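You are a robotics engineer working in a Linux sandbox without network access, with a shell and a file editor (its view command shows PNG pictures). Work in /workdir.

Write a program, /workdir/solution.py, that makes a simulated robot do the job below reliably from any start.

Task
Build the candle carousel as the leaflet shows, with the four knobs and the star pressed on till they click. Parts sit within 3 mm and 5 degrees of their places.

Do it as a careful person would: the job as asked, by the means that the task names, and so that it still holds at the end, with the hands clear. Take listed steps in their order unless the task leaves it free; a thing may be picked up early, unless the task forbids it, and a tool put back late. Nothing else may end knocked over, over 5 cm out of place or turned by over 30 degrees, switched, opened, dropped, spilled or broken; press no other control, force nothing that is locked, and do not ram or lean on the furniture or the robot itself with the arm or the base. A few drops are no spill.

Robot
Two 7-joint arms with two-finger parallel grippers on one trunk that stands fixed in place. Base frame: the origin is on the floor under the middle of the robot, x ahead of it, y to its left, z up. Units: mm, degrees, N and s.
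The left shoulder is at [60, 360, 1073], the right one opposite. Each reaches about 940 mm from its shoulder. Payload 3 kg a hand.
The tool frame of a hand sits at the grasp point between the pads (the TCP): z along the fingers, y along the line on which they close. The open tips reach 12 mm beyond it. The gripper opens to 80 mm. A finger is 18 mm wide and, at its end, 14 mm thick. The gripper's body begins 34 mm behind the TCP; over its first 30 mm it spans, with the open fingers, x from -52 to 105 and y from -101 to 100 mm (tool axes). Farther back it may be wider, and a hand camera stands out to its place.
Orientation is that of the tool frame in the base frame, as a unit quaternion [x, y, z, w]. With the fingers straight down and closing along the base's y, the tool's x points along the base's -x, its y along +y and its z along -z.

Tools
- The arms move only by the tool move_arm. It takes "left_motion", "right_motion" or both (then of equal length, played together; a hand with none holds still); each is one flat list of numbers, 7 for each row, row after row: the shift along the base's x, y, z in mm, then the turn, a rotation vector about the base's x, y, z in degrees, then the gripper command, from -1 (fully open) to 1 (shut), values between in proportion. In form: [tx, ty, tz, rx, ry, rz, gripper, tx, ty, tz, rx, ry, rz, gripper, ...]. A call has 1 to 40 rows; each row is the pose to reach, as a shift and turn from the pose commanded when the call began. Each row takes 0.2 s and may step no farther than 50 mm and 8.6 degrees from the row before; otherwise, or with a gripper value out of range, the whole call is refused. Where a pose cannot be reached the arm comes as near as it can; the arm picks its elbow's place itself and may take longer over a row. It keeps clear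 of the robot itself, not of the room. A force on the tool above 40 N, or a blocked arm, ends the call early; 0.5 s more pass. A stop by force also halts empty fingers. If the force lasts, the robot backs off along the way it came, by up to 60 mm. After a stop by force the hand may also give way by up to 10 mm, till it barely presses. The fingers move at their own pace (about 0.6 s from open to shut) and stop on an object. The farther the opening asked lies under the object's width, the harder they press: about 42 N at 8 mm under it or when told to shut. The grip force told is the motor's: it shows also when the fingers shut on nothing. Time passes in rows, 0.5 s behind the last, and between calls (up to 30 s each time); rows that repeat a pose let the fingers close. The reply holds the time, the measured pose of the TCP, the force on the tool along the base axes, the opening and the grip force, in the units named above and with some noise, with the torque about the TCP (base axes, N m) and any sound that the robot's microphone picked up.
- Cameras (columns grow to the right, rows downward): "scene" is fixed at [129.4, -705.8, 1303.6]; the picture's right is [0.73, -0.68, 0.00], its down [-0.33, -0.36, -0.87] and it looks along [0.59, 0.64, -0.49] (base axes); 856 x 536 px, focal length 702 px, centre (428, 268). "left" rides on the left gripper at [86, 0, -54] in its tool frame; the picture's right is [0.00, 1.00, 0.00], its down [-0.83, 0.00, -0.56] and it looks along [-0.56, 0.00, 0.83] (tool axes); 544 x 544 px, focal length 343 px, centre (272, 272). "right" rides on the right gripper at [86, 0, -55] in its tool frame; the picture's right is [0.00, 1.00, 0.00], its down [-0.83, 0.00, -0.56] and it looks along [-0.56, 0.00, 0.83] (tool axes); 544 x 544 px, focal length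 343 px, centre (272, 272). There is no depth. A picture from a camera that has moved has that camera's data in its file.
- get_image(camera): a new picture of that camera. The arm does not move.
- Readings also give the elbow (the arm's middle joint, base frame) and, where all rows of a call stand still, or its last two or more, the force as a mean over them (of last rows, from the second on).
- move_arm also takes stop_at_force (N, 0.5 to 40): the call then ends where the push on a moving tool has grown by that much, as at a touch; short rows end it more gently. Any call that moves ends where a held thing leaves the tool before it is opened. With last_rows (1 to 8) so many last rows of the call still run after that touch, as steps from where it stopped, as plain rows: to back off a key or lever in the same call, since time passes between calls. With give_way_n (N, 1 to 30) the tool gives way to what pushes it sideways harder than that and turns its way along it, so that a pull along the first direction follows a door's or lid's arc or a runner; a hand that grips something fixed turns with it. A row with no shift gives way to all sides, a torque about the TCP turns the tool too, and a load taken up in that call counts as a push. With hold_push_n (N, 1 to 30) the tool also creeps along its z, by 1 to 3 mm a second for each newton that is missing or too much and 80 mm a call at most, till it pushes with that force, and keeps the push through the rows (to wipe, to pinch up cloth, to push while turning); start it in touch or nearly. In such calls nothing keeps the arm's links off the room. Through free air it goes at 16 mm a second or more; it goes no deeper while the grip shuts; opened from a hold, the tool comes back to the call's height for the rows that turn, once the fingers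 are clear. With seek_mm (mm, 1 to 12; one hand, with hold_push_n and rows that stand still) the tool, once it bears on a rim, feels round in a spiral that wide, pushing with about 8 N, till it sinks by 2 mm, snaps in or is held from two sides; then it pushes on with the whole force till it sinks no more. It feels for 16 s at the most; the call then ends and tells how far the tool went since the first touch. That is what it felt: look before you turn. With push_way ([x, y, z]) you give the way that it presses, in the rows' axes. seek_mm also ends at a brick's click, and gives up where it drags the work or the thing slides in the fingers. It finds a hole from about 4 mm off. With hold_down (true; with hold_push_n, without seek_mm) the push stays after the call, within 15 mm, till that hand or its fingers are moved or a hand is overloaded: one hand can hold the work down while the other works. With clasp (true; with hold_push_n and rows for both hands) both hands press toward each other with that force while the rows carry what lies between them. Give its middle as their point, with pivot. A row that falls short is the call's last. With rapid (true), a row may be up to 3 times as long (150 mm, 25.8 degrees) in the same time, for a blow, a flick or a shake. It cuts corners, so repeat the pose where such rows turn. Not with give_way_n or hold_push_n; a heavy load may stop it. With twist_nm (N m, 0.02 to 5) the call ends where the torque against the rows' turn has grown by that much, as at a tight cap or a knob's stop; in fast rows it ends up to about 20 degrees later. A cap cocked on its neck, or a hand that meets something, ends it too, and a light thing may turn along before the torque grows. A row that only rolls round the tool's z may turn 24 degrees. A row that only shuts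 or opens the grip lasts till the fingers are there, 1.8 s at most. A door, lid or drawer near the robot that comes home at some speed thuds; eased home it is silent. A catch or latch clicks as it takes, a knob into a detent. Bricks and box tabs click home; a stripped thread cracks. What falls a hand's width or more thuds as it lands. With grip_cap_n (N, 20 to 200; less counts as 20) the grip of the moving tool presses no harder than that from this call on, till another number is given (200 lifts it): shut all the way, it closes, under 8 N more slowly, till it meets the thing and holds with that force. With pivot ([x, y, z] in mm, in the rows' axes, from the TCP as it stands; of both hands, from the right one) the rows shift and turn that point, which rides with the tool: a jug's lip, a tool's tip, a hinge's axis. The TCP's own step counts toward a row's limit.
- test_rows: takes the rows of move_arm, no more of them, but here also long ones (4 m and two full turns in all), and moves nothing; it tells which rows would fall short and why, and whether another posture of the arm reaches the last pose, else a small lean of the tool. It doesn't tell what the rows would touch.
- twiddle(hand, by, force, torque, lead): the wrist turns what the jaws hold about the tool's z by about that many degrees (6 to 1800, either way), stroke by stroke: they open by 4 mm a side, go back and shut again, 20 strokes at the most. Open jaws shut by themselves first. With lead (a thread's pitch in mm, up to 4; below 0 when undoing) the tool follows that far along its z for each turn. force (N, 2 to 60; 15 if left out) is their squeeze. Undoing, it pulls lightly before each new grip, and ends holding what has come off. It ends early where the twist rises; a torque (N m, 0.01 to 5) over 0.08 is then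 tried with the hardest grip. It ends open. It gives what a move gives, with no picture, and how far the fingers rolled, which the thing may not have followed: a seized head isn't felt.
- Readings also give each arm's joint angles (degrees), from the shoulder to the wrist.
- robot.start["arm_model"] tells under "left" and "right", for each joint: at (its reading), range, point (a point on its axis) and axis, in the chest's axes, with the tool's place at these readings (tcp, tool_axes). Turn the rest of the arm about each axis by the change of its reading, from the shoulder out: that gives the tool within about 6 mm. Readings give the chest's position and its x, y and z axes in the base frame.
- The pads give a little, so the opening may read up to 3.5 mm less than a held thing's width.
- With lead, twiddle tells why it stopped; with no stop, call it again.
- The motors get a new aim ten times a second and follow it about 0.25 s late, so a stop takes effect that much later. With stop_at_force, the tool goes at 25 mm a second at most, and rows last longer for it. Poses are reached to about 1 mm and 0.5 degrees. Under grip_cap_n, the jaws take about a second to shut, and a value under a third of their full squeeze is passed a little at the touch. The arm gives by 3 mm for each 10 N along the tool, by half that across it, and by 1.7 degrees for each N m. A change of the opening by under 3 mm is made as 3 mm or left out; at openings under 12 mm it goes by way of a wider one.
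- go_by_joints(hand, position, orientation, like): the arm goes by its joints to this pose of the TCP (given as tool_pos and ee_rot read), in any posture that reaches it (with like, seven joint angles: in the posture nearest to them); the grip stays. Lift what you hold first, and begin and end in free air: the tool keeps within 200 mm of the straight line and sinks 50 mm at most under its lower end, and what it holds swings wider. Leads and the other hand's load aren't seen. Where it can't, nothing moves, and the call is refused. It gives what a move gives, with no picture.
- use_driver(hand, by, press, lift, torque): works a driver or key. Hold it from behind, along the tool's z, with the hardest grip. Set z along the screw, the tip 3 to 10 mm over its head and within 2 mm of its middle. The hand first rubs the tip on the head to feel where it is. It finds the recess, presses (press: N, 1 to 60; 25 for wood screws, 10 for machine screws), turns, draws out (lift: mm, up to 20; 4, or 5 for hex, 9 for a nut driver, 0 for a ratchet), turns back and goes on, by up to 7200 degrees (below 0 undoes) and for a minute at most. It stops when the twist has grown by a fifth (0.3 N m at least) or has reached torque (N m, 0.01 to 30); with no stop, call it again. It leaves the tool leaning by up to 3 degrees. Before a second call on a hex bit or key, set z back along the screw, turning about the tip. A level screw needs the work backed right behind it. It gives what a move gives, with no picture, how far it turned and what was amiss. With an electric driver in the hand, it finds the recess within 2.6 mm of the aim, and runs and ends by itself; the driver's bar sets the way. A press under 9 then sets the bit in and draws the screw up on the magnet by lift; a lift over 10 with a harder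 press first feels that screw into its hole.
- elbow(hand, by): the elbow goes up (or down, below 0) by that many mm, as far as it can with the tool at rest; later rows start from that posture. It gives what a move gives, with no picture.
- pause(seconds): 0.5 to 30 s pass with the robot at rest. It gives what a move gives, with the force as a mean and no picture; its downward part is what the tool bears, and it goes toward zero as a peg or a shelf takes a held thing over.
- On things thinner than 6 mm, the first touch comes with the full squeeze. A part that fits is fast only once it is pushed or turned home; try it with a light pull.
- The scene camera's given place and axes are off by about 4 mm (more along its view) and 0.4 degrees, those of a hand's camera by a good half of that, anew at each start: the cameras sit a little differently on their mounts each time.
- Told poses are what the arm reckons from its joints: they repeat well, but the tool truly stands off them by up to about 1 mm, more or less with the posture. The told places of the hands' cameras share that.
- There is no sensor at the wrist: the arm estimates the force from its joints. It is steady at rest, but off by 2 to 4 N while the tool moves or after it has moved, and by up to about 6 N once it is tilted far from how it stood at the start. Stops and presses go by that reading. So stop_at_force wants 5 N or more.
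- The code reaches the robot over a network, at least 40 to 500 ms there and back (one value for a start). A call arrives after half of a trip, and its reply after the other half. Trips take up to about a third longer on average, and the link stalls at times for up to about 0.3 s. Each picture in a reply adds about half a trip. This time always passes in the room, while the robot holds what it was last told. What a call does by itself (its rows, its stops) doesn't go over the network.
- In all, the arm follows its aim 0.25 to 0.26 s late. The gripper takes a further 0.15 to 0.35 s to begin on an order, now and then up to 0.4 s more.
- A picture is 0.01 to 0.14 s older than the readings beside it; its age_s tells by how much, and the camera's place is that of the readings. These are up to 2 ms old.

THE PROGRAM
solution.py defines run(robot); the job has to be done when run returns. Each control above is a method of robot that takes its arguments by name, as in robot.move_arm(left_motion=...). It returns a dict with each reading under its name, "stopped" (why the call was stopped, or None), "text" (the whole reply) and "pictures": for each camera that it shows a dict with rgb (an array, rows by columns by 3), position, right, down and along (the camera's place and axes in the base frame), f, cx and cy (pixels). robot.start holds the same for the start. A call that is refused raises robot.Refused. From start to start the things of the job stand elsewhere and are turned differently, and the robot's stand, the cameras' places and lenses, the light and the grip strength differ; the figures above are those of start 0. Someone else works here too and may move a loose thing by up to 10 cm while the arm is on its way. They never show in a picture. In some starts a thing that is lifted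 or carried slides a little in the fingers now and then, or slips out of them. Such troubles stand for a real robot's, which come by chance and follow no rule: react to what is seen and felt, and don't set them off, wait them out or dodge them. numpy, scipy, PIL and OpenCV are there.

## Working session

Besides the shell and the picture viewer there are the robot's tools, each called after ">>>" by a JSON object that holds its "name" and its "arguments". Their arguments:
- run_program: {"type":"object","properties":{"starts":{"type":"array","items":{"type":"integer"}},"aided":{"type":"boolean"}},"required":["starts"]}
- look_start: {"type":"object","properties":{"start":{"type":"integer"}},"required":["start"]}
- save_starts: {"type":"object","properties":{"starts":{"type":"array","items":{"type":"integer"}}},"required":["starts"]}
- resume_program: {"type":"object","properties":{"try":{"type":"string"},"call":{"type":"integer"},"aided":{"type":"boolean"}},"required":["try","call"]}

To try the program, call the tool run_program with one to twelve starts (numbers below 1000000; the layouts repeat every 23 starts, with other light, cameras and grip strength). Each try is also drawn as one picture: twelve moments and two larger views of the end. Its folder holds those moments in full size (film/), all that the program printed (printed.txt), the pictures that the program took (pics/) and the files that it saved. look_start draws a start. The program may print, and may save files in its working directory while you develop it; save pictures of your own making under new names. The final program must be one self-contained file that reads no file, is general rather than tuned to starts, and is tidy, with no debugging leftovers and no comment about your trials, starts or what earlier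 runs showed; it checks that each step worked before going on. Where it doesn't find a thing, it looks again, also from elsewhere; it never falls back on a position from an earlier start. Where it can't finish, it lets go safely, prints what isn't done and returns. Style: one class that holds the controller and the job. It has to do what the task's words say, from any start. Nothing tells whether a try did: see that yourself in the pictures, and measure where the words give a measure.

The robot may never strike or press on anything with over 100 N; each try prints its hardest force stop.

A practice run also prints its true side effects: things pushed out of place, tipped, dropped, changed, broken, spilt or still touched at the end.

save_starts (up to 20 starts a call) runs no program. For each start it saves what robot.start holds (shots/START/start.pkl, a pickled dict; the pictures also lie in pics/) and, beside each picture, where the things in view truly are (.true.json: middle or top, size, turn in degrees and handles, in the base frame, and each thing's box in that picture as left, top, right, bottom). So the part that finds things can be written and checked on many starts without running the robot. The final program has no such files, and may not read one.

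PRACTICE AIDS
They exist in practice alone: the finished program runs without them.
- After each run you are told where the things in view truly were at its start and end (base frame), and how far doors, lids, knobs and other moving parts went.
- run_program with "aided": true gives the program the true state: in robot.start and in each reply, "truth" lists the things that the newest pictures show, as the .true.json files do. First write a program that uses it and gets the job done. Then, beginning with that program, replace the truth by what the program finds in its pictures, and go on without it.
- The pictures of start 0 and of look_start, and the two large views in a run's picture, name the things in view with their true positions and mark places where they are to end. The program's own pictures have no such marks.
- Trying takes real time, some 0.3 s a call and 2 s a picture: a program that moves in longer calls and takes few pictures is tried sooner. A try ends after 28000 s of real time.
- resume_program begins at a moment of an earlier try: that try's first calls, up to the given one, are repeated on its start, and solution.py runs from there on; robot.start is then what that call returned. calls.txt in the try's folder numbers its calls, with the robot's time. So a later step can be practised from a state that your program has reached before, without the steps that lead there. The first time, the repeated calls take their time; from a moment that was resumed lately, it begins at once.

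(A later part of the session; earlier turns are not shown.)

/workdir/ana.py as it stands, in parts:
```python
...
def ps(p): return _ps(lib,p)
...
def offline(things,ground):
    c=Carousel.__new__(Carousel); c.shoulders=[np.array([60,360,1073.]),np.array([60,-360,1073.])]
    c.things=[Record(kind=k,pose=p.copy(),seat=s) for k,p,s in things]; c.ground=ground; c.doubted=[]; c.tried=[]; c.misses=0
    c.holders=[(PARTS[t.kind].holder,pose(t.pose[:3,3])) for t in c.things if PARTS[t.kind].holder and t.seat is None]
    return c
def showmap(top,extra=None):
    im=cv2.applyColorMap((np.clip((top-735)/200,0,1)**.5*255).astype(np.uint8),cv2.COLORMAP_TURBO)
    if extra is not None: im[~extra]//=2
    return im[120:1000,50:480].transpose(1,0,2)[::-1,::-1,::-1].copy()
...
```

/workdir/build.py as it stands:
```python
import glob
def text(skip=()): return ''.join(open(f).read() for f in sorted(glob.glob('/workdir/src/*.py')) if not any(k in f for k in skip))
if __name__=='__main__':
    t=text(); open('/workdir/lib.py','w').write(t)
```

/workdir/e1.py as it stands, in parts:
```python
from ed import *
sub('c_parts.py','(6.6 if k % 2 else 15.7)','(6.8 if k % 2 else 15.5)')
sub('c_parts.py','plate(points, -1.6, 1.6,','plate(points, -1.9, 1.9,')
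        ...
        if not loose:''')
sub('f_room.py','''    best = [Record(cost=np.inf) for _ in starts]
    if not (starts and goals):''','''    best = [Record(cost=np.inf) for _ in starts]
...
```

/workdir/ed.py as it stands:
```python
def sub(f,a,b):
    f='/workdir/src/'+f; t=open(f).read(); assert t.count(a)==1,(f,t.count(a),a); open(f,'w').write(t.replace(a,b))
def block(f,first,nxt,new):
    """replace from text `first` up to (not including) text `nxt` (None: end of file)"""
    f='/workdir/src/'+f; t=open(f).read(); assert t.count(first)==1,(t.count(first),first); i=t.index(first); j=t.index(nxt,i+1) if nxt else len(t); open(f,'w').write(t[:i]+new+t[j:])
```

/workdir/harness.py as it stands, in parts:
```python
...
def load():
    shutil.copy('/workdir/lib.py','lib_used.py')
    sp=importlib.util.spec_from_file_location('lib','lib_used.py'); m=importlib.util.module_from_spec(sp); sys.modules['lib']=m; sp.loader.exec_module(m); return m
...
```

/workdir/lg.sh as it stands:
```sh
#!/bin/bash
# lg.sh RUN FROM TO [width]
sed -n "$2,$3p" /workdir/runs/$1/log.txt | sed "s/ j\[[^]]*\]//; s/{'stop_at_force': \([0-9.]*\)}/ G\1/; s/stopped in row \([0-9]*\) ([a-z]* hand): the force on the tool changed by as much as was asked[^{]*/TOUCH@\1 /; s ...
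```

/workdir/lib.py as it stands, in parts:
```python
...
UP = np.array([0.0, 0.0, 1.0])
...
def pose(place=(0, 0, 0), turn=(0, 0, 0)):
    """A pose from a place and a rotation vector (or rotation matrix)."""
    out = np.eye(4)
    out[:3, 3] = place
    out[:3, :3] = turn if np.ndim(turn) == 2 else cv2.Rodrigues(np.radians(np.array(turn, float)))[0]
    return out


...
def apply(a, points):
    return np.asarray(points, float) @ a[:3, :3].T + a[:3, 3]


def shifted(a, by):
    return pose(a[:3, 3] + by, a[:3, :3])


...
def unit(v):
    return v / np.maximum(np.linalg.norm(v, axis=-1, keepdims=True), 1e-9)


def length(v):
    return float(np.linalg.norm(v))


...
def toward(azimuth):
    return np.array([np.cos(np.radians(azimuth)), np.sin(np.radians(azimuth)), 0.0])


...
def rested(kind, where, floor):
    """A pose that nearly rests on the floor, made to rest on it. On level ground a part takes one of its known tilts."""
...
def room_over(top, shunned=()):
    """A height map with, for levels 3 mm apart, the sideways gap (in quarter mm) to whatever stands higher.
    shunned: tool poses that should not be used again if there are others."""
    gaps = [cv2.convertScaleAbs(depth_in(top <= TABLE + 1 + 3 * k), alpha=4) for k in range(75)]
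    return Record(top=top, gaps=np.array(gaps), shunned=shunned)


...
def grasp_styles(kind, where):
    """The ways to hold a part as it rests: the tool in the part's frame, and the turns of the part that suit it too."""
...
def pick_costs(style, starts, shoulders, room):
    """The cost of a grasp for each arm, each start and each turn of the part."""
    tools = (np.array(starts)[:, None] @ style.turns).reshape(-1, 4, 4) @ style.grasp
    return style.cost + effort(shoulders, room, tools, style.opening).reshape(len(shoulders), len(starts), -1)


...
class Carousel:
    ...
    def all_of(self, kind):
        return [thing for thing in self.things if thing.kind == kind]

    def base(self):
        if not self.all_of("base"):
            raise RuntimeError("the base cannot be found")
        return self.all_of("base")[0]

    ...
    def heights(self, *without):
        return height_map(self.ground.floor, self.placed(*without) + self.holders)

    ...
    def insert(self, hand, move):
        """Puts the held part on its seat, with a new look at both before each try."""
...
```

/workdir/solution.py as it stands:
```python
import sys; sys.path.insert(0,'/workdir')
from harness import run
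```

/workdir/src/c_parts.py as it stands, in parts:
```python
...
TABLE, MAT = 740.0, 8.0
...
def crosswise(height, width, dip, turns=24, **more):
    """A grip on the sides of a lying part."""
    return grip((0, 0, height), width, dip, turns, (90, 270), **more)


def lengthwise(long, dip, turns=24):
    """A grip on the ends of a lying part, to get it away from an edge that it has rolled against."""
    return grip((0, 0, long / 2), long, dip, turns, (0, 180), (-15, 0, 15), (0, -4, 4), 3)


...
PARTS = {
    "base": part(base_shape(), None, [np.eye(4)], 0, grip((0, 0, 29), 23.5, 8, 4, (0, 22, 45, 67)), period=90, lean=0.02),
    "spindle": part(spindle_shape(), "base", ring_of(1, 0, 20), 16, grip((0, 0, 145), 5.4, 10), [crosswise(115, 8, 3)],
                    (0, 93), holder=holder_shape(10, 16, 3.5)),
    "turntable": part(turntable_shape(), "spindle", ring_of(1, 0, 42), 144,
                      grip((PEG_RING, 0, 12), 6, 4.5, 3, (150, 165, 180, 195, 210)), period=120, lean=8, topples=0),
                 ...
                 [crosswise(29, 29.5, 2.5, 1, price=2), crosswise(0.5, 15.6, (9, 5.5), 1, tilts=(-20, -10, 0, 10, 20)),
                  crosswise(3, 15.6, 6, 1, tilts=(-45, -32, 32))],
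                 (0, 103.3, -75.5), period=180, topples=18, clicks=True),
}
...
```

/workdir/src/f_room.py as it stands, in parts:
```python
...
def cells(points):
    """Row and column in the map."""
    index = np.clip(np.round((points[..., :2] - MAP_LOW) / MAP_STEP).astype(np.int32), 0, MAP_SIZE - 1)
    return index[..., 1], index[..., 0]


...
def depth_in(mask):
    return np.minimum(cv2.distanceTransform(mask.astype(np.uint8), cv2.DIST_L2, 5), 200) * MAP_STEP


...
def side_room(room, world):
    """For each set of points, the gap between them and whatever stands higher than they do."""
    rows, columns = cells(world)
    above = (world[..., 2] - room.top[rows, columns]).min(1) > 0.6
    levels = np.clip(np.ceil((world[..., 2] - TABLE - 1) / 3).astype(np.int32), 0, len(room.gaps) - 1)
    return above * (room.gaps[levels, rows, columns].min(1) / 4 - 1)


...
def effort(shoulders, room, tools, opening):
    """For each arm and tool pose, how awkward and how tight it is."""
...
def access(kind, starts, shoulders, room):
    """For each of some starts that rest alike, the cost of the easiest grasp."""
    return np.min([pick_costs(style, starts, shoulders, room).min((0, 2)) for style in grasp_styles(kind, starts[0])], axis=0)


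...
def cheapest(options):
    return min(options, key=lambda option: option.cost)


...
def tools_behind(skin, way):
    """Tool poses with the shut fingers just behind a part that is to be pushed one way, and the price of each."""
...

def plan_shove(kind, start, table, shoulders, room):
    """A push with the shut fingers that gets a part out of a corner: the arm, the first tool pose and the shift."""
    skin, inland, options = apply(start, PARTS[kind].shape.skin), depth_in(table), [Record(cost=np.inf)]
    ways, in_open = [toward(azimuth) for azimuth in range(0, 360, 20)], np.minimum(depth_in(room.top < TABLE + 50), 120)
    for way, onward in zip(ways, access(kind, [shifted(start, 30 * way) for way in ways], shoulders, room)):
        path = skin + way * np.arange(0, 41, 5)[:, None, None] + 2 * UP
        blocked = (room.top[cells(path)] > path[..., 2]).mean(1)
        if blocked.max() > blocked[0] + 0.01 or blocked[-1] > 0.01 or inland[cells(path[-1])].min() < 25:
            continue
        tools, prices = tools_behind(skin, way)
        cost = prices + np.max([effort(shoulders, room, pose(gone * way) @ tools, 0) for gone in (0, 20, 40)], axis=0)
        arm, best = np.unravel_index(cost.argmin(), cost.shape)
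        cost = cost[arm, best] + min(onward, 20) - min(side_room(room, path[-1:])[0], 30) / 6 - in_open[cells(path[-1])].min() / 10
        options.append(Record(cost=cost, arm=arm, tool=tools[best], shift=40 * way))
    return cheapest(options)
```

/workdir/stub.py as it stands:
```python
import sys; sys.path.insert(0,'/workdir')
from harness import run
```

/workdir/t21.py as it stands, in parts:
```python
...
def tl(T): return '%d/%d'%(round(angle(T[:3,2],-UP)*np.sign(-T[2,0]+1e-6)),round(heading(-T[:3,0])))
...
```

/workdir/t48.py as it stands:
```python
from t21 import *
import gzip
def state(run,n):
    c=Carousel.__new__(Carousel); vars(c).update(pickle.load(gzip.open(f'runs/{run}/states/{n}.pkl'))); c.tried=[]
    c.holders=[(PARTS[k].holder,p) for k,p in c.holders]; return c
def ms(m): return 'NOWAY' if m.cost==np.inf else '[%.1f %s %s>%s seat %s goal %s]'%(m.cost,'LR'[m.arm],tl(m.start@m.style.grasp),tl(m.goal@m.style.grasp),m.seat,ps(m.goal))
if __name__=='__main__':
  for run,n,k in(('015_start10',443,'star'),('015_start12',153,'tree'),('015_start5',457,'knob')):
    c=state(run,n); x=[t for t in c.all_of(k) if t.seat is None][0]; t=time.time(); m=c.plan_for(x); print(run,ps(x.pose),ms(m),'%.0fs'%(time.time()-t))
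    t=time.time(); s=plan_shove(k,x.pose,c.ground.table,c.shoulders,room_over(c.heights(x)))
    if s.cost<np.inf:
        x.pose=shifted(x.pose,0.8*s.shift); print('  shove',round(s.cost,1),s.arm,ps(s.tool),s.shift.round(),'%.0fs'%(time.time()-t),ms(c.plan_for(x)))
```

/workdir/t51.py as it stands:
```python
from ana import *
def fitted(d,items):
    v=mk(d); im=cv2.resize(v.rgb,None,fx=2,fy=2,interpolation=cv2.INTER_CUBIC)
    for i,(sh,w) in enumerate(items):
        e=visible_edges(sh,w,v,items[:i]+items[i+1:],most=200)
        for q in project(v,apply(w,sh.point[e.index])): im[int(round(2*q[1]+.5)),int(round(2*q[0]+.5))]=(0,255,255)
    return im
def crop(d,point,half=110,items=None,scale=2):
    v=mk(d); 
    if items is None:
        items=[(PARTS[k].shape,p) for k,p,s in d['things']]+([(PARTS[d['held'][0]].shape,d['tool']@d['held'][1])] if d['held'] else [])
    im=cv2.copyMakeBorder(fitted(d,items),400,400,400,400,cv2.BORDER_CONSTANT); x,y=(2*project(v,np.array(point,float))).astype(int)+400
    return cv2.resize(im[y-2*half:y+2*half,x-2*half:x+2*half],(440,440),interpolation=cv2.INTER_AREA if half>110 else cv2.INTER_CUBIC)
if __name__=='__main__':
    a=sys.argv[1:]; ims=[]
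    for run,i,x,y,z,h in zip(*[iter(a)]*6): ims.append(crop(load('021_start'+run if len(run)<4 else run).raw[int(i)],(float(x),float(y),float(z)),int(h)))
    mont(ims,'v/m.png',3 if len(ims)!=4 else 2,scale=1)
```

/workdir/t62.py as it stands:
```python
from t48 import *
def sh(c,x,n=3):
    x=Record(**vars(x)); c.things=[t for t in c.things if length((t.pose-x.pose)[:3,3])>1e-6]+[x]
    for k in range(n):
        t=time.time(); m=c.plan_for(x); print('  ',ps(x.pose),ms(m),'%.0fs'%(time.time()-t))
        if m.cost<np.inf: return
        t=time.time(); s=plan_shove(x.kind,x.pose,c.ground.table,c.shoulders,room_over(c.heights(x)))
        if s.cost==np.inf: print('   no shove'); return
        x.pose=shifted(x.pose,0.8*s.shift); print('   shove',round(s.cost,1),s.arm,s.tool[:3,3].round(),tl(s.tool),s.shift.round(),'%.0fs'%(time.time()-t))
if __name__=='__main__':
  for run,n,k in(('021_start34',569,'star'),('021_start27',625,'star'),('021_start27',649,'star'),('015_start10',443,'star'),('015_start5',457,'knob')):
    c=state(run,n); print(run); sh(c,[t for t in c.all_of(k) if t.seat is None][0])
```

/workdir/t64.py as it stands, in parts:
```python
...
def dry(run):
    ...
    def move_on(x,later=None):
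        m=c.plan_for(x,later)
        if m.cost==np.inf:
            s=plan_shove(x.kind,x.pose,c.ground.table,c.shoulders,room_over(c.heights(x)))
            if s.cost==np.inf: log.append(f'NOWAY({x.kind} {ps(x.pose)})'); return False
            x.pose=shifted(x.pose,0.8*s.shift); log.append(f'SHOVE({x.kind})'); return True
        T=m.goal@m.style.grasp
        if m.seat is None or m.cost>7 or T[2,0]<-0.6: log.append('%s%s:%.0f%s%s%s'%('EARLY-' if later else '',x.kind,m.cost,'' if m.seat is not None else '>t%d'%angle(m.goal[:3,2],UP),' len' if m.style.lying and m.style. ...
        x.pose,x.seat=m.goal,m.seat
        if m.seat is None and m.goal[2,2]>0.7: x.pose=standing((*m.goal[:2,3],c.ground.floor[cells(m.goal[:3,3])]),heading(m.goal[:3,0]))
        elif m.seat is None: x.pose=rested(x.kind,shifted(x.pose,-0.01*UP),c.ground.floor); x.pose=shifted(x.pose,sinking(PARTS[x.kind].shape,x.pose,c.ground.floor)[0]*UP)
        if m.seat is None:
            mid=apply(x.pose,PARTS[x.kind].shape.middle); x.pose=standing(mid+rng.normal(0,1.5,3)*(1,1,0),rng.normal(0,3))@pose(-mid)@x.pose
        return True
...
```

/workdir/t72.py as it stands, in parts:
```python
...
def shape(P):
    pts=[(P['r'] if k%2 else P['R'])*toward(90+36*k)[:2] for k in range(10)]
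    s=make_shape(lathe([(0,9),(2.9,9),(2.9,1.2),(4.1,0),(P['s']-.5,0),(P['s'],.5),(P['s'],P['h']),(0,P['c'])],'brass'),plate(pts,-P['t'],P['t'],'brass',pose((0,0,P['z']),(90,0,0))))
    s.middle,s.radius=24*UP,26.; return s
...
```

```bash
cd /workdir; sed -i "s/log.append(f'SHOVE({x.kind})')/log.append(f'SHOVE({x.kind} {x.pose[:2,3].round()})')/" t64.py; cat > /tmp/t.py <<'EOF'
import sys; sys.path.insert(0,'/workdir')
from t48 import *
from t51 import crop
D=load('022_start27'); st=D.stocks[0]; c=offline(*st); x=c.all_of('star')[0]; x.pose=rested('star',x.pose,c.ground.floor); print(ps(x.pose),ps(c.base().pose))
room=room_over(c.heights(x))
for s in grasp_styles('star',x.pose):
    T=x.pose@s.grasp; k=pick_costs(s,[x.pose],c.shoulders,room).ravel()
    if k.min()<np.inf: print(s.width,s.opening,tl(T),T[:3,3].round(),k.round(1))
ds=[d for d in D.raw if 'inspect' in d['stack'] and length(d['tool'][:2,3]-x.pose[:2,3])<70][:2]
m=cv2.resize(showmap(c.heights()),(880,430)); 
Image=np.vstack([np.hstack([crop(d,x.pose[:3,3],200) for d in ds]),m]); cv2.imwrite('v/m.png',Image[...,::-1])
EOF
python /tmp/t.py; python t64.py 022_start27 | cut -c1-500
```

```text
(629.0 311.5 748.3 | t93.1 az99 yaw-170.5) (788.0 60.4 742.0 | t0.1 az-5 yaw-8.8)
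022_start27 102s ['star'] SHOVE(star [623. 280.]) | SHOVE(star [629. 312.]) | SHOVE(star [623. 280.]) | SHOVE(star [629. 312.]) | SHOVE(star [623. 280.]) | SHOVE(star [629. 312.]) | SHOVE(star [623. 280.]) | SHOVE(star [629. 312.]) | SHOVE(star [623. 280.]) | SHOVE(star [629. 312.]) | SHOVE(star [623. 280.]) | SHOVE(star [629. 312.]) | SHOVE(star [623. 280.]) | SHOVE(star [629. 312.]) | SHOVE(star [623. 280.]) | SHOVE(star [629. 312.]) | SHOVE(star [623. 280.]) | SHOVE(star [629. 312.]) | SHOVE(
```

View /workdir/v/m.png

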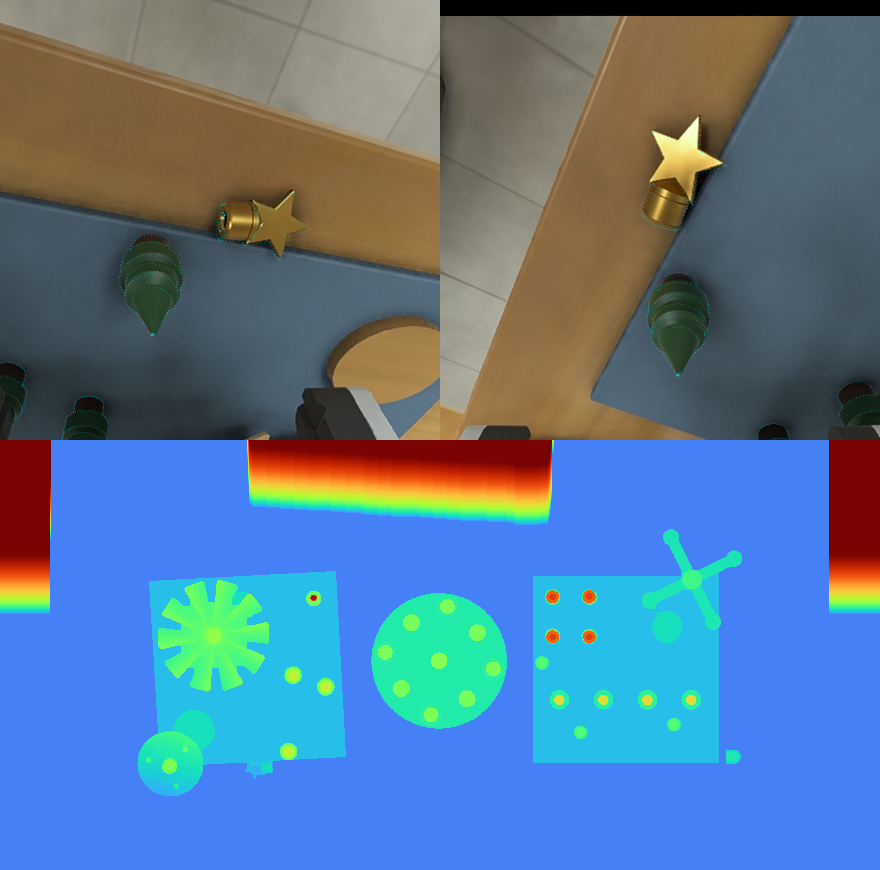

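```bash
cd /workdir; cat > /tmp/e.py <<'EOF'
import sys; sys.path.insert(0,'/workdir')
from ed import *
sub('c_parts.py','''                  crosswise(3, 15.6, 6, 1, tilts=(-45, -32, 32))],
''','''                  crosswise(3, 15.6, 6, 1, tilts=(-45, -32, 32)), lengthwise(39.5, 3.5, 1)],
''')
block('f_room.py','def plan_shove(',None,'''def plan_shove(kind, start, table, shoulders, room):
    """A push with the shut fingers that gets a part out of a corner: the arm, the first tool pose and the shift."""
    skin, options = apply(start, PARTS[kind].shape.skin), [Record(cost=np.inf)]
    inland, in_open = depth_in(table), np.minimum(depth_in(room.top < TABLE + 50), 120)
    shifts = [far * toward(azimuth) for azimuth, far in product(range(0, 360, 20), (22, 40))]
    for shift, onward in zip(shifts, access(kind, [shifted(start, 0.75 * shift) for shift in shifts], shoulders, room)):
        path = skin + shift * np.linspace(0, 1, 9)[:, None, None] + 2 * UP
        blocked, end = (room.top[cells(path)] > path[..., 2]).mean(1), cells(path[-1])
        if blocked.max() > blocked[0] + 0.01 or blocked[-1] > 0.01 or inland[end].min() < 20:
            continue
        tools, prices = tools_behind(skin, unit(shift))
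        cost = prices + np.max([effort(shoulders, room, pose(share * shift) @ tools, 0) for share in (0, 0.5, 1)], axis=0)
        cost += min(onward, 20) - min(side_room(room, path[-1:])[0], 30) / 6 - in_open[end].min() / 10 - length(shift) / 20
        arm, best = np.unravel_index(cost.argmin(), cost.shape)
        options.append(Record(cost=cost.min(), arm=arm, tool=tools[best], shift=shift))
    return cheapest(options)
''')
EOF
python /tmp/e.py; python build.py;  python t64.py 022_start27 015_start9 | cut -c1-500; cat > /tmp/t.py <<'EOF'
import sys; sys.path.insert(0,'/workdir')
from t48 import *
D=load('022_start27'); st=D.stocks[0]; c=offline(*st); x=c.all_of('star')[0]; x.pose=rested('star',x.pose,c.ground.floor)
t=time.time(); s=plan_shove('star',x.pose,c.ground.table,c.shoulders,room_over(c.heights(x))); print(s.cost,s.cost<np.inf and (ps(s.tool),s.shift),time.time()-t)
EOF
python /tmp/t.py
```

```text
022_start27 33s  star:22>t103 len | star:9>t8 p34
015_start9 48s  EARLY-star:13>t17 p18 | SHOVE(knob [ 572. -384.])
1.3792954036332512 ('(636.6 363.0 762.5 | t180.0 az-30 yaw150.0)', array([ -6.94592711, -39.39231012,   0.        ])) 1.0462257862091064
```

```bash
cd /workdir; mv exp.py exp_last.py; echo 7 > maxh.txt; cp stub.py solution.py; python build.py; python -c "import lib"
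```

```text
(no output)
```

>>> {"name": "run_program", "arguments": {"starts": [50,57,51,68,56,63,58]}}

```text
start 50: the program ran to its end; ended at 1237 s after 472 calls; force stops 0; side effects: none; picture: runs/036_start50/film.png
truly, at the start (base frame, mm): carousel base middle [788.0, 60.0, 758.0], turned -99.0 degrees; steel spindle middle [882.0, 249.0, 833.0], turned -87.0 degrees; white turntable middle [631.0, 464.0, 763.0], turned 47.0 degrees; fir tree middle [749.0, 231.0, 775.0], turned 23.0 degrees; fir tree middle [652.0, 286.0, 775.0], turned 170.0 degrees; fir tree middle [766.0, 280.0, 775.0], turned 170.0 degrees; turned pillar middle [885.0, -110.0, 814.0], turned -90.0 degrees; turned pillar middle [885.0, -165.0, 814.0], turned -90.0 degrees; turned pillar middle [825.0, -110.0, 814.0], turned -90.0 degrees; turned pillar middle [825.0, -165.0, 814.0], turned -90.0 degrees; red cross brace middle [910.0, -319.0, 756.0], turned 26.0 degrees; little red candle middle [730.0, -120.0, 778.0], turned -90.0 degrees; little red candle middle [730.0, -186.0, 778.0], turned -90.0 degrees; little red candle middle [730.0, -252.0, 778.0], turned -90.0 degrees; little red candle middle [730.0, -318.0, 778.0], turned -90.0 degrees; fan wheel middle [826.0, 399.0, 767.0], turned -87.0 degrees
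truly, at the end (base frame, mm): carousel base middle [685.0, 61.0, 758.0], turned -99.0 degrees; steel spindle middle [685.0, 61.0, 843.0], turned -95.0 degrees; white turntable middle [685.0, 62.0, 795.0], turned 140.0 degrees; fir tree middle [653.0, 67.0, 815.0], turned -18.0 degrees; fir tree middle [706.0, 87.0, 815.0], turned 86.0 degrees; turned pillar middle [628.0, 20.0, 824.0], turned -68.0 degrees; turned pillar middle [644.0, 118.0, 824.0], turned -99.0 degrees; turned pillar middle [742.0, 102.0, 824.0], turned -140.0 degrees; turned pillar middle [726.0, 4.0, 824.0], turned -56.0 degrees; red cross brace middle [685.0, 61.0, 877.0], turned 36.0 degrees; little red candle middle [698.0, 141.0, 791.0], turned -145.0 degrees; little red candle middle [605.0, 74.0, 791.0], turned -68.0 degrees; little red candle middle [765.0, 48.0, 791.0], turned 51.0 degrees; little red candle middle [672.0, -19.0, 791.0], turned -55.0 degrees; fan wheel middle [685.0, 61.0, 905.0], turned -124.0 degrees; pillar knob middle [628.0, 20.0, 888.0], turned -44.0 degrees
The carousel is built.

start 57: the program ran to its end; ended at 1171 s after 481 calls; force stops 0; side effects: none; picture: runs/036_start57/film.png
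truly, at the start (base frame, mm): carousel base middle [748.0, -5.0, 758.0], turned -87.0 degrees; steel spindle middle [826.0, 192.0, 833.0], turned -89.0 degrees; white turntable middle [606.0, 377.0, 769.0], turned -25.0 degrees; fir tree middle [600.0, 267.0, 775.0], turned 150.0 degrees; fir tree middle [653.0, 275.0, 775.0], turned 166.0 degrees; fir tree middle [767.0, 118.0, 755.0], turned 1.0 degrees; turned pillar middle [869.0, -174.0, 814.0], turned -92.0 degrees; turned pillar middle [867.0, -229.0, 814.0], turned -92.0 degrees; turned pillar middle [809.0, -172.0, 814.0], turned -92.0 degrees; turned pillar middle [807.0, -227.0, 814.0], turned -92.0 degrees; red cross brace middle [870.0, -372.0, 759.0], turned 88.0 degrees; little red candle middle [714.0, -179.0, 778.0], turned -92.0 degrees; little red candle middle [712.0, -245.0, 778.0], turned -92.0 degrees; little red candle middle [709.0, -311.0, 778.0], turned -92.0 degrees; little red candle middle [707.0, -377.0, 778.0], turned -92.0 degrees; fan wheel middle [798.0, 439.0, 759.0], turned 144.0 degrees
truly, at the end (base frame, mm): carousel base middle [640.0, -4.0, 758.0], turned -87.0 degrees; white turntable middle [641.0, -4.0, 795.0], turned -11.0 degrees; fir tree middle [634.0, -36.0, 815.0], turned 169.0 degrees; fir tree middle [672.0, 7.0, 815.0], turned 20.0 degrees; fir tree middle [616.0, 18.0, 815.0], turned 5.0 degrees; turned pillar middle [593.0, -55.0, 824.0], turned -70.0 degrees; turned pillar middle [589.0, 44.0, 824.0], turned -90.0 degrees; turned pillar middle [692.0, -51.0, 824.0], turned -30.0 degrees; turned pillar middle [688.0, 48.0, 824.0], turned -30.0 degrees; red cross brace middle [640.0, -4.0, 877.0], turned 138.0 degrees; little red candle middle [721.0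, 0.0, 791.0], turned -73.0 degrees; little red candle middle [559.0, -7.0, 791.0], turned -60.0 degrees; little red candle middle [644.0, -85.0, 791.0], turned -31.0 degrees; little red candle middle [637.0, 77.0, 791.0], turned -46.0 degrees; fan wheel middle [641.0, -3.0, 905.0], turned 69.0 degrees; pillar knob middle [593.0, -55.0, 889.0], turned 118.0 degrees
The carousel is built.

start 51: the program ran to its end; ended at 1297 s after 485 calls; force stops 0; side effects: none; picture: runs/036_start51/film.png
truly, at the start (base frame, mm): carousel base middle [712.0, 63.0, 758.0], turned -89.0 degrees; steel spindle middle [822.0, 233.0, 833.0], turned -93.0 degrees; white turntable middle [652.0, 488.0, 763.0], turned 19.0 degrees; fir tree middle [766.0, 258.0, 775.0], turned 72.0 degrees; fir tree middle [650.0, 365.0, 775.0], turned 54.0 degrees; fir tree middle [587.0, 304.0, 775.0], turned -107.0 degrees; turned pillar middle [846.0, -101.0, 814.0], turned -87.0 degrees; turned pillar middle [849.0, -156.0, 814.0], turned -87.0 degrees; turned pillar middle [787.0, -104.0, 814.0], turned -87.0 degrees; turned pillar middle [789.0, -159.0, 814.0], turned -87.0 degrees; red cross brace middle [867.0, -298.0, 759.0], turned 43.0 degrees; little red candle middle [692.0, -118.0, 778.0], turned -87.0 degrees; little red candle middle [695.0, -184.0, 778.0], turned -87.0 degrees; little red candle middle [699.0, -250.0, 778.0], turned -87.0 degrees; little red candle middle [702.0, -316.0, 778.0], turned -87.0 degrees; fan wheel middle [854.0, 402.0, 759.0], turned 90.0 degrees
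truly, at the end (base frame, mm): carousel base middle [634.0, 59.0, 758.0], turned -95.0 degrees; steel spindle middle [634.0, 59.0, 843.0], turned -159.0 degrees; white turntable middle [635.0, 59.0, 795.0], turned -32.0 degrees; fir tree middle [619.0, 88.0, 815.0], turned 10.0 degrees; fir tree middle [667.0, 58.0, 815.0], turned -102.0 degrees; fir tree middle [617.0, 30.0, 815.0], turned -109.0 degrees; turned pillar middle [581.0, 13.0, 824.0], turned -61.0 degrees; turned pillar middle [589.0, 112.0, 824.0], turned -91.0 degrees; turned pillar middle [679.0, 5.0, 824.0], turned -31.0 degrees; turned pillar middle [688.0, 104.0, 824.0], turned -16.0 degrees; red cross brace middle [635.0, 58.0, 877.0], turned 40.0 degrees; little red candle middle [716.0, 52.0, 791.0], turned 148.0 degrees; little red candle middle [627.0, -22.0, 791.0], turned -46.0 degrees; little red candle middle [554.0, 66.0, 791.0], turned -52.0 degrees; little red candle middle [641.0, 140.0, 791.0], turned -32.0 degrees; fan wheel middle [634.0, 59.0, 905.0], turned 32.0 degrees
The carousel is built.

start 68: the program ran to its end; ended at 1292 s after 501 calls; force stops 0; side effects: none; picture: runs/036_start68/film.png
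truly, at the start (base frame, mm): carousel base middle [732.0, 118.0, 758.0], turned -88.0 degrees; steel spindle middle [814.0, 275.0, 833.0], turned -90.0 degrees; white turntable middle [583.0, 427.0, 765.0], turned -127.0 degrees; fir tree middle [820.0, 374.0, 775.0], turned -62.0 degrees; fir tree middle [657.0, 539.0, 767.0], turned 164.0 degrees; fir tree middle [902.0, 260.0, 753.0], turned -69.0 degrees; turned pillar middle [861.0, -62.0, 814.0], turned -93.0 degrees; turned pillar middle [858.0, -117.0, 814.0], turned -93.0 degrees; turned pillar middle [801.0, -59.0, 814.0], turned -93.0 degrees; turned pillar middle [798.0, -114.0, 814.0], turned -93.0 degrees; red cross brace middle [806.0, -231.0, 764.0], turned -48.0 degrees; little red candle middle [706.0, -63.0, 778.0], turned -93.0 degrees; little red candle middle [702.0, -129.0, 778.0], turned -93.0 degrees; little red candle middle [698.0, -195.0, 778.0], turned -93.0 degrees; little red candle middle [694.0, -261.0, 778.0], turned -93.0 degrees; fan wheel middle [788.0, 524.0, 758.0], turned -92.0 degrees
truly, at the end (base frame, mm): carousel base middle [640.0, 117.0, 758.0], turned -88.0 degrees; steel spindle middle [640.0, 118.0, 843.0], turned -145.0 degrees; white turntable middle [640.0, 118.0, 795.0], turned -47.0 degrees; fir tree middle [633.0, 150.0, 815.0], turned -139.0 degrees; fir tree middle [672.0, 109.0, 815.0], turned -3.0 degrees; fir tree middle [617.0, 96.0, 815.0], turned 70.0 degrees; turned pillar middle [592.0, 66.0, 824.0], turned -77.0 degrees; turned pillar middle [589.0, 165.0, 824.0], turned -91.0 degrees; turned pillar middle [688.0, 168.0, 824.0], turned -106.0 degrees; turned pillar middle [691.0, 69.0, 824.0], turned -31.0 degrees; red cross brace middle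 [640.0, 117.0, 877.0], turned -43.0 degrees; little red candle middle [721.0, 119.0, 791.0], turned -18.0 degrees; little red candle middle [638.0, 198.0, 791.0], turned -122.0 degrees; little red candle middle [642.0, 36.0, 791.0], turned -61.0 degrees; little red candle middle [559.0, 115.0, 791.0], turned -48.0 degrees; fan wheel middle [640.0, 117.0, 905.0], turned -166.0 degrees
Hitch: the tree is not where it was
The carousel is built.

start 56: the program ran to its end; ended at 1356 s after 543 calls; force stops 0; side effects: none; picture: runs/036_start56/film.png
truly, at the start (base frame, mm): carousel base middle [712.0, 111.0, 758.0], turned -93.0 degrees; steel spindle middle [826.0, 299.0, 833.0], turned -87.0 degrees; white turntable middle [630.0, 480.0, 769.0], turned -87.0 degrees; fir tree middle [598.0, 374.0, 775.0], turned 163.0 degrees; fir tree middle [709.0, 228.0, 757.0], turned -152.0 degrees; fir tree middle [627.0, 307.0, 775.0], turned 148.0 degrees; turned pillar middle [856.0, -62.0, 814.0], turned -90.0 degrees; turned pillar middle [856.0, -117.0, 814.0], turned -90.0 degrees; turned pillar middle [796.0, -62.0, 814.0], turned -90.0 degrees; turned pillar middle [796.0, -117.0, 814.0], turned -90.0 degrees; red cross brace middle [868.0, -268.0, 759.0], turned 34.0 degrees; little red candle middle [701.0, -72.0, 778.0], turned -90.0 degrees; little red candle middle [701.0, -138.0, 778.0], turned -90.0 degrees; little red candle middle [701.0, -204.0, 778.0], turned -90.0 degrees; little red candle middle [701.0, -270.0, 778.0], turned -90.0 degrees; fan wheel middle [846.0, 488.0, 759.0], turned 118.0 degrees
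truly, at the end (base frame, mm): carousel base middle [640.0, 111.0, 758.0], turned -91.0 degrees; steel spindle middle [640.0, 111.0, 843.0], turned -148.0 degrees; white turntable middle [641.0, 111.0, 795.0], turned -168.0 degrees; fir tree middle [635.0, 143.0, 815.0], turned 86.0 degrees; fir tree middle [672.0, 101.0, 815.0], turned 94.0 degrees; fir tree middle [616.0, 89.0, 815.0], turned -172.0 degrees; turned pillar middle [590.0, 63.0, 824.0], turned -60.0 degrees; turned pillar middle [592.0, 162.0, 824.0], turned -92.0 degrees; turned pillar middle [689.0, 60.0, 824.0], turned -51.0 degrees; turned pillar middle [691.0, 159.0, 824.0], turned -135.0 degrees; red cross brace middle [640.0, 111.0, 877.0], turned 44.0 degrees; little red candle middle [722.0, 109.0, 791.0], turned -16.0 degrees; little red candle middle [642.0, 192.0, 791.0], turned -121.0 degrees; little red candle middle [639.0, 29.0, 791.0], turned -57.0 degrees; little red candle middle [560.0, 112.0, 791.0], turned -46.0 degrees; fan wheel middle [640.0, 111.0, 905.0], turned 43.0 degrees
Hitch: the base is not where it was
The carousel is built.

start 63: the program ran to its end; ended at 1207 s after 487 calls; force stops 0; side effects: none; picture: runs/036_start63/film.png
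truly, at the start (base frame, mm): carousel base middle [722.0, 3.0, 758.0], turned -89.0 degrees; steel spindle middle [805.0, 171.0, 833.0], turned -97.0 degrees; white turntable middle [625.0, 394.0, 769.0], turned 18.0 degrees; fir tree middle [581.0, 306.0, 775.0], turned 15.0 degrees; fir tree middle [682.0, 291.0, 775.0], turned -9.0 degrees; fir tree middle [705.0, 120.0, 756.0], turned 142.0 degrees; turned pillar middle [841.0, -161.0, 814.0], turned -91.0 degrees; turned pillar middle [841.0, -216.0, 814.0], turned -91.0 degrees; turned pillar middle [781.0, -160.0, 814.0], turned -91.0 degrees; turned pillar middle [781.0, -215.0, 814.0], turned -91.0 degrees; red cross brace middle [794.0, -332.0, 764.0], turned -46.0 degrees; little red candle middle [686.0, -169.0, 778.0], turned -91.0 degrees; little red candle middle [685.0, -235.0, 778.0], turned -91.0 degrees; little red candle middle [685.0, -301.0, 778.0], turned -91.0 degrees; little red candle middle [684.0, -367.0, 778.0], turned -91.0 degrees; fan wheel middle [834.0, 352.0, 759.0], turned 59.0 degrees
truly, at the end (base frame, mm): carousel base middle [640.0, 2.0, 758.0], turned -89.0 degrees; steel spindle middle [640.0, 2.0, 843.0], turned -104.0 degrees; white turntable middle [640.0, 2.0, 795.0], turned -45.0 degrees; fir tree middle [672.0, -7.0, 815.0], turned 104.0 degrees; fir tree middle [617.0, -21.0, 815.0], turned 18.0 degrees; fir tree middle [632.0, 34.0, 815.0], turned 32.0 degrees; turned pillar middle [592.0, -49.0, 824.0], turned -73.0 degrees; turned pillar middle [589.0, 50.0, 824.0], turned -107.0 degrees; turned pillar middle [691.0, -47.0, 824.0], turned -15.0 degrees; turned pillar middle [689.0, 52.0, 824.0], turned -13.0 degrees; red cross brace middle [640.0,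 2.0, 877.0], turned -44.0 degrees; little red candle middle [642.0, -79.0, 791.0], turned -55.0 degrees; little red candle middle [560.0, 0.0, 791.0], turned -74.0 degrees; little red candle middle [722.0, 4.0, 791.0], turned -60.0 degrees; little red candle middle [638.0, 83.0, 791.0], turned -45.0 degrees; fan wheel middle [640.0, 2.0, 905.0], turned -19.0 degrees
The carousel is built.

start 58: the program ran to its end; ended at 1585 s after 647 calls; force stops 0; side effects: none; picture: runs/036_start58/film.png
truly, at the start (base frame, mm): carousel base middle [737.0, 20.0, 758.0], turned -103.0 degrees; steel spindle middle [817.0, 203.0, 833.0], turned -95.0 degrees; white turntable middle [593.0, 384.0, 763.0], turned 16.0 degrees; fir tree middle [770.0, 202.0, 775.0], turned 146.0 degrees; fir tree middle [609.0, 265.0, 775.0], turned 61.0 degrees; fir tree middle [702.0, 158.0, 753.0], turned -112.0 degrees; turned pillar middle [835.0, -158.0, 814.0], turned -88.0 degrees; turned pillar middle [837.0, -213.0, 814.0], turned -88.0 degrees; turned pillar middle [775.0, -160.0, 814.0], turned -88.0 degrees; turned pillar middle [777.0, -215.0, 814.0], turned -88.0 degrees; red cross brace middle [835.0, -361.0, 761.0], turned -39.0 degrees; little red candle middle [681.0, -173.0, 778.0], turned -88.0 degrees; little red candle middle [683.0, -239.0, 778.0], turned -88.0 degrees; little red candle middle [686.0, -305.0, 778.0], turned -88.0 degrees; little red candle middle [688.0, -371.0, 778.0], turned -88.0 degrees; fan wheel middle [858.0, 391.0, 759.0], turned -144.0 degrees
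truly, at the end (base frame, mm): carousel base middle [640.0, 19.0, 758.0], turned -103.0 degrees; steel spindle middle [640.0, 19.0, 843.0], turned -171.0 degrees; white turntable middle [640.0, 19.0, 795.0], turned 79.0 degrees; fir tree middle [672.0, 13.0, 815.0], turned 45.0 degrees; fir tree middle [619.0, -7.0, 815.0], turned 34.0 degrees; fir tree middle [630.0, 50.0, 815.0], turned -47.0 degrees; turned pillar middle [581.0, -18.0, 824.0], turned -71.0 degrees; turned pillar middle [677.0, -41.0, 824.0], turned -71.0 degrees; turned pillar middle [603.0, 78.0, 824.0], turned -25.0 degrees; turned pillar middle [700.0, 56.0, 824.0], turned -41.0 degrees; red cross brace middle [640.0, 19.0, 877.0], turned -58.0 degrees; little red candle middle [562.0, 37.0, 791.0], turned -69.0 degrees; little red candle middle [622.0, -60.0, 791.0], turned -55.0 degrees; little red candle middle [659.0, 98.0, 791.0], turned -56.0 degrees; fan wheel middle [640.0, 19.0, 905.0], turned 139.0 degrees; pillar knob middle [677.0, -41.0, 888.0], turned 68.0 degrees
Hitch: the brace cannot be got at
Hitch: the brace cannot be got at
Hitch: the brace cannot be got at
Hitch: the brace cannot be got at
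The carousel is built.
```

```bash
cd /workdir; cat > summ.sh <<'EOF'
#!/bin/bash
for d in runs/$1_*; do echo "$d snaps $(grep -c "'heard': '[^']*\(snap\|click\)" $d/log.txt) press $(grep -c '> press_on_top' $d/log.txt) seek $(grep -c seek_mm $d/log.txt) shove $(grep -c '> shove' $d/log.txt) setdown $(grep -c '> set_down' $d/log.txt) slips $(grep -c 'left the tool' $d/log.txt) heard: $(grep -o "'heard': '[^']*'" $d/log.txt | cut -c11-50 | sort | uniq -c | tr -s ' \n' ' ')"; done
EOF
chmod +x summ.sh; ./summ.sh 036; grep -n "cannot be got" runs/036_start58/log.txt | head -2; n=$(grep -n "> inspect brace" runs/036_start58/log.txt | head -1 | cut -d: -f1); ./lg.sh 036_start58 $n $((n+22)) 220; grep -n "> pick brace" -A6 runs/036_start58/log.txt | grep "pick brace\|stop_at" | sed 's/ j\[[^]]*\]//' | cut -c1-230; ls runs/036_start58/film | tail -4
```

```text
runs/036_start50 snaps 5 press 1 seek 0 shove 0 setdown 2 slips 0 heard:  5 snap' 
runs/036_start51 snaps 5 press 1 seek 2 shove 0 setdown 3 slips 0 heard:  5 snap' 
runs/036_start56 snaps 5 press 0 seek 4 shove 0 setdown 4 slips 0 heard:  5 snap' 
runs/036_start57 snaps 5 press 1 seek 0 shove 0 setdown 3 slips 0 heard:  5 snap' 
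runs/036_start58 snaps 5 press 1 seek 0 shove 0 setdown 4 slips 0 heard:  5 snap' 
runs/036_start63 snaps 5 press 1 seek 0 shove 0 setdown 3 slips 0 heard:  5 snap' 
runs/036_start68 snaps 5 press 0 seek 1 shove 0 setdown 2 slips 0 heard:  5 snap' 
829:!! pick: RuntimeError('the brace cannot be got at')
831:!! advance: RuntimeError('the brace cannot be got at')
 > inspect brace(835.1 -360.0 754.9 | t6.0 az-32 yaw51.6)  [1092]
  #315 785s r n20 d(240.9 -339.5 -84.5) -> [822.5, -357.2, 826.0] F[0.6, -0.5, 0.0] w80.0  
    view 90 (822.5 -356.9 825.8 | t168.1 az-15 yaw165.3)
  #317 789s r n15 d(3.7 -12.8 0.5) -> [826.9, -369.8, 826.1] F[0.1, 0.4, 0.5] w80.0  
    view 91 (826.8 -369.5 826.4 | t167.9 az46 yaw-135.2)
   = brace(834.6 -360.4 752.7 | t5.5 az-34 yaw51.6)
 < plan_for move[0.2 arm1 seat0 open31 pick(802.5 -334.8 764.3 | t175.5 az-44 yaw141.6) put(605.8 -2.3 876.6 | t170.0 az32 yaw-148.0)]
 > pick brace(834.6 -360.4 752.7 | t5.5 az-34 yaw51.6) [1101]
  #319 795s r n18 d(-24.4 35.0 -41.8) -> [802.3, -334.6, 784.8] F[0.5, -1.8, 0.1] w31.1  
    view 92 (802.3 -334.5 784.7 | t175.6 az-43 yaw142.0)
  #321 798s r n12 d(0.4 0.1 -20.5) G6 -> [802.1, -334.5, 769.2] F[1.1, -0.6, 1.2] w31.0 TOUCH@11 
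!! pick: RuntimeError('the brace cannot be got at')
     fit pick 0.55/1529 (835.1 -360.4 753.4 | t5.2 az-32 yaw51.5) d[0.5 0.1 0.6]
!! advance: RuntimeError('the brace cannot be got at')
> free_hands   [1110]
> take_stock   [1110]
  #322 803s r n21 d(-352.1 -115.5 280.8) -> [450.0, -450.1, 1049.7] F[0.2, -0.2, 0.7] w31.1  
  #323 805s l n10 d(120.1 40.5 -59.5) -> [569.9, 489.7, 990.3] F[0.2, 0.9, -0.8] w79.7  
  #325 808s l n11 d(150.1 0.3 -0.3) -> [720.3, 490.2, 989.3] F[-0.1, 0.9, -0.3] w79.7  
  #327 812s l n12 d(-0.3 -200.2 0.7) -> [719.8, 290.2, 990.8] F[-1.3, 0.1, -0.2] w79.7  
  #329 815s l n10 d(-149.8 -0.2 -0.8) -> [570.1, 289.9, 989.5] F[0.5, -0.1, -0.3] w79.7  
825: > pick brace(834.6 -360.4 752.7 | t5.5 az-34 yaw51.6) move[0.2 arm1 seat0 open31 pick(802.5 -334.8 764.3 | t175.5 az-44 yaw141.6) put(605.8 -2.3 876.6 | t170.0 az32 yaw-148.0)]  [1101]
828-  #321 798s r n12 d(0.4 0.1 -20.5){'stop_at_force': 6} -> [802.1, -334.5, 769.2] F[1.1, -0.6, 1.2] w31.0 stopped in row 11 (right hand): the force on the tool changed by as much as was asked; the commanded pose now lies on the
881: > pick brace(834.6 -360.4 752.6 | t5.5 az-34 yaw51.5) move[0.7 arm1 seat0 open31 pick(802.3 -334.7 762.6 | t174.5 az146 yaw-38.5) put(675.9 41.3 874.7 | t180.0 az141 yaw-148.1)]  [1171]
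884-  #355 869s r n12 d(0.1 -0.4 -20.4){'stop_at_force': 6} -> [802.8, -334.6, 769.0] F[-0.3, -0.2, 1.0] w31.4 stopped in row 9 (right hand): the force on the tool changed by as much as was asked; the commanded pose now lies on th
938: > pick brace(834.7 -360.5 752.8 | t5.6 az-34 yaw51.5) move[1.0 arm1 seat0 open31 pick(802.8 -334.9 766.2 | t155.5 az-39 yaw141.7) put(604.4 -3.0 878.5 | t150.0 az32 yaw-148.2)]  [1241]
941-  #390 942s r n11 d(-0.5 0.1 -19.8){'stop_at_force': 6} -> [802.7, -334.7, 771.4] F[0.8, -1.4, 1.0] w31.2 stopped in row 10 (right hand): the force on the tool changed by as much as was asked; the commanded pose now lies on th
994: > pick brace(834.5 -360.4 752.9 | t5.6 az-34 yaw51.6) move[1.1 arm1 seat0 open31 pick(802.4 -334.9 765.7 | t165.6 az-40 yaw-38.3) put(618.0 54.8 877.5 | t160.1 az-58 yaw-58.2)]  [1309]
997-  #424 1012s r n11 d(-0.3 -0.7 -19.7){'stop_at_force': 6} -> [802.1, -334.8, 770.3] F[-0.4, 1.1, 1.4] w31.0 stopped in row 10 (right hand): the force on the tool changed by as much as was asked; the commanded pose now lies on 
1050: > pick brace(834.5 -360.6 752.6 | t5.6 az-34 yaw51.6) move[1.3 arm1 seat0 open31 pick(809.3 -394.1 764.4 | t168.9 az81 yaw-129.4) put(604.7 -3.0 880.3 | t170.0 az32 yaw-148.2)]  [1378]
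1053-  #458 1083s r n11 d(-0.2 -0.5 -19.9){'stop_at_force': 6} -> [809.1, -394.0, 764.6] F[-0.3, 0.7, -1.5] w30.6  
08_1017s.png
09_1192s.png
10_1392s.png
11_1585s.png
```

```bash
cd /workdir; python - <<'EOF'
from t51 import *
D=load('036_start58')
m=cv2.resize(showmap(offline(*D.stocks[0]).heights()),(880,430))
Image=np.vstack([np.hstack([crop(D.raw[i],(815,-345,760),200) for i in (90,92)]),np.hstack([crop(D.raw[i],(815,-345,760),200) for i in (91,)]+[cv2.resize(m[40:260,560:780],(440,440))])]); cv2.imwrite('v/m.png',Image[...,::-1])
EOF
```

```text
(no output)
```

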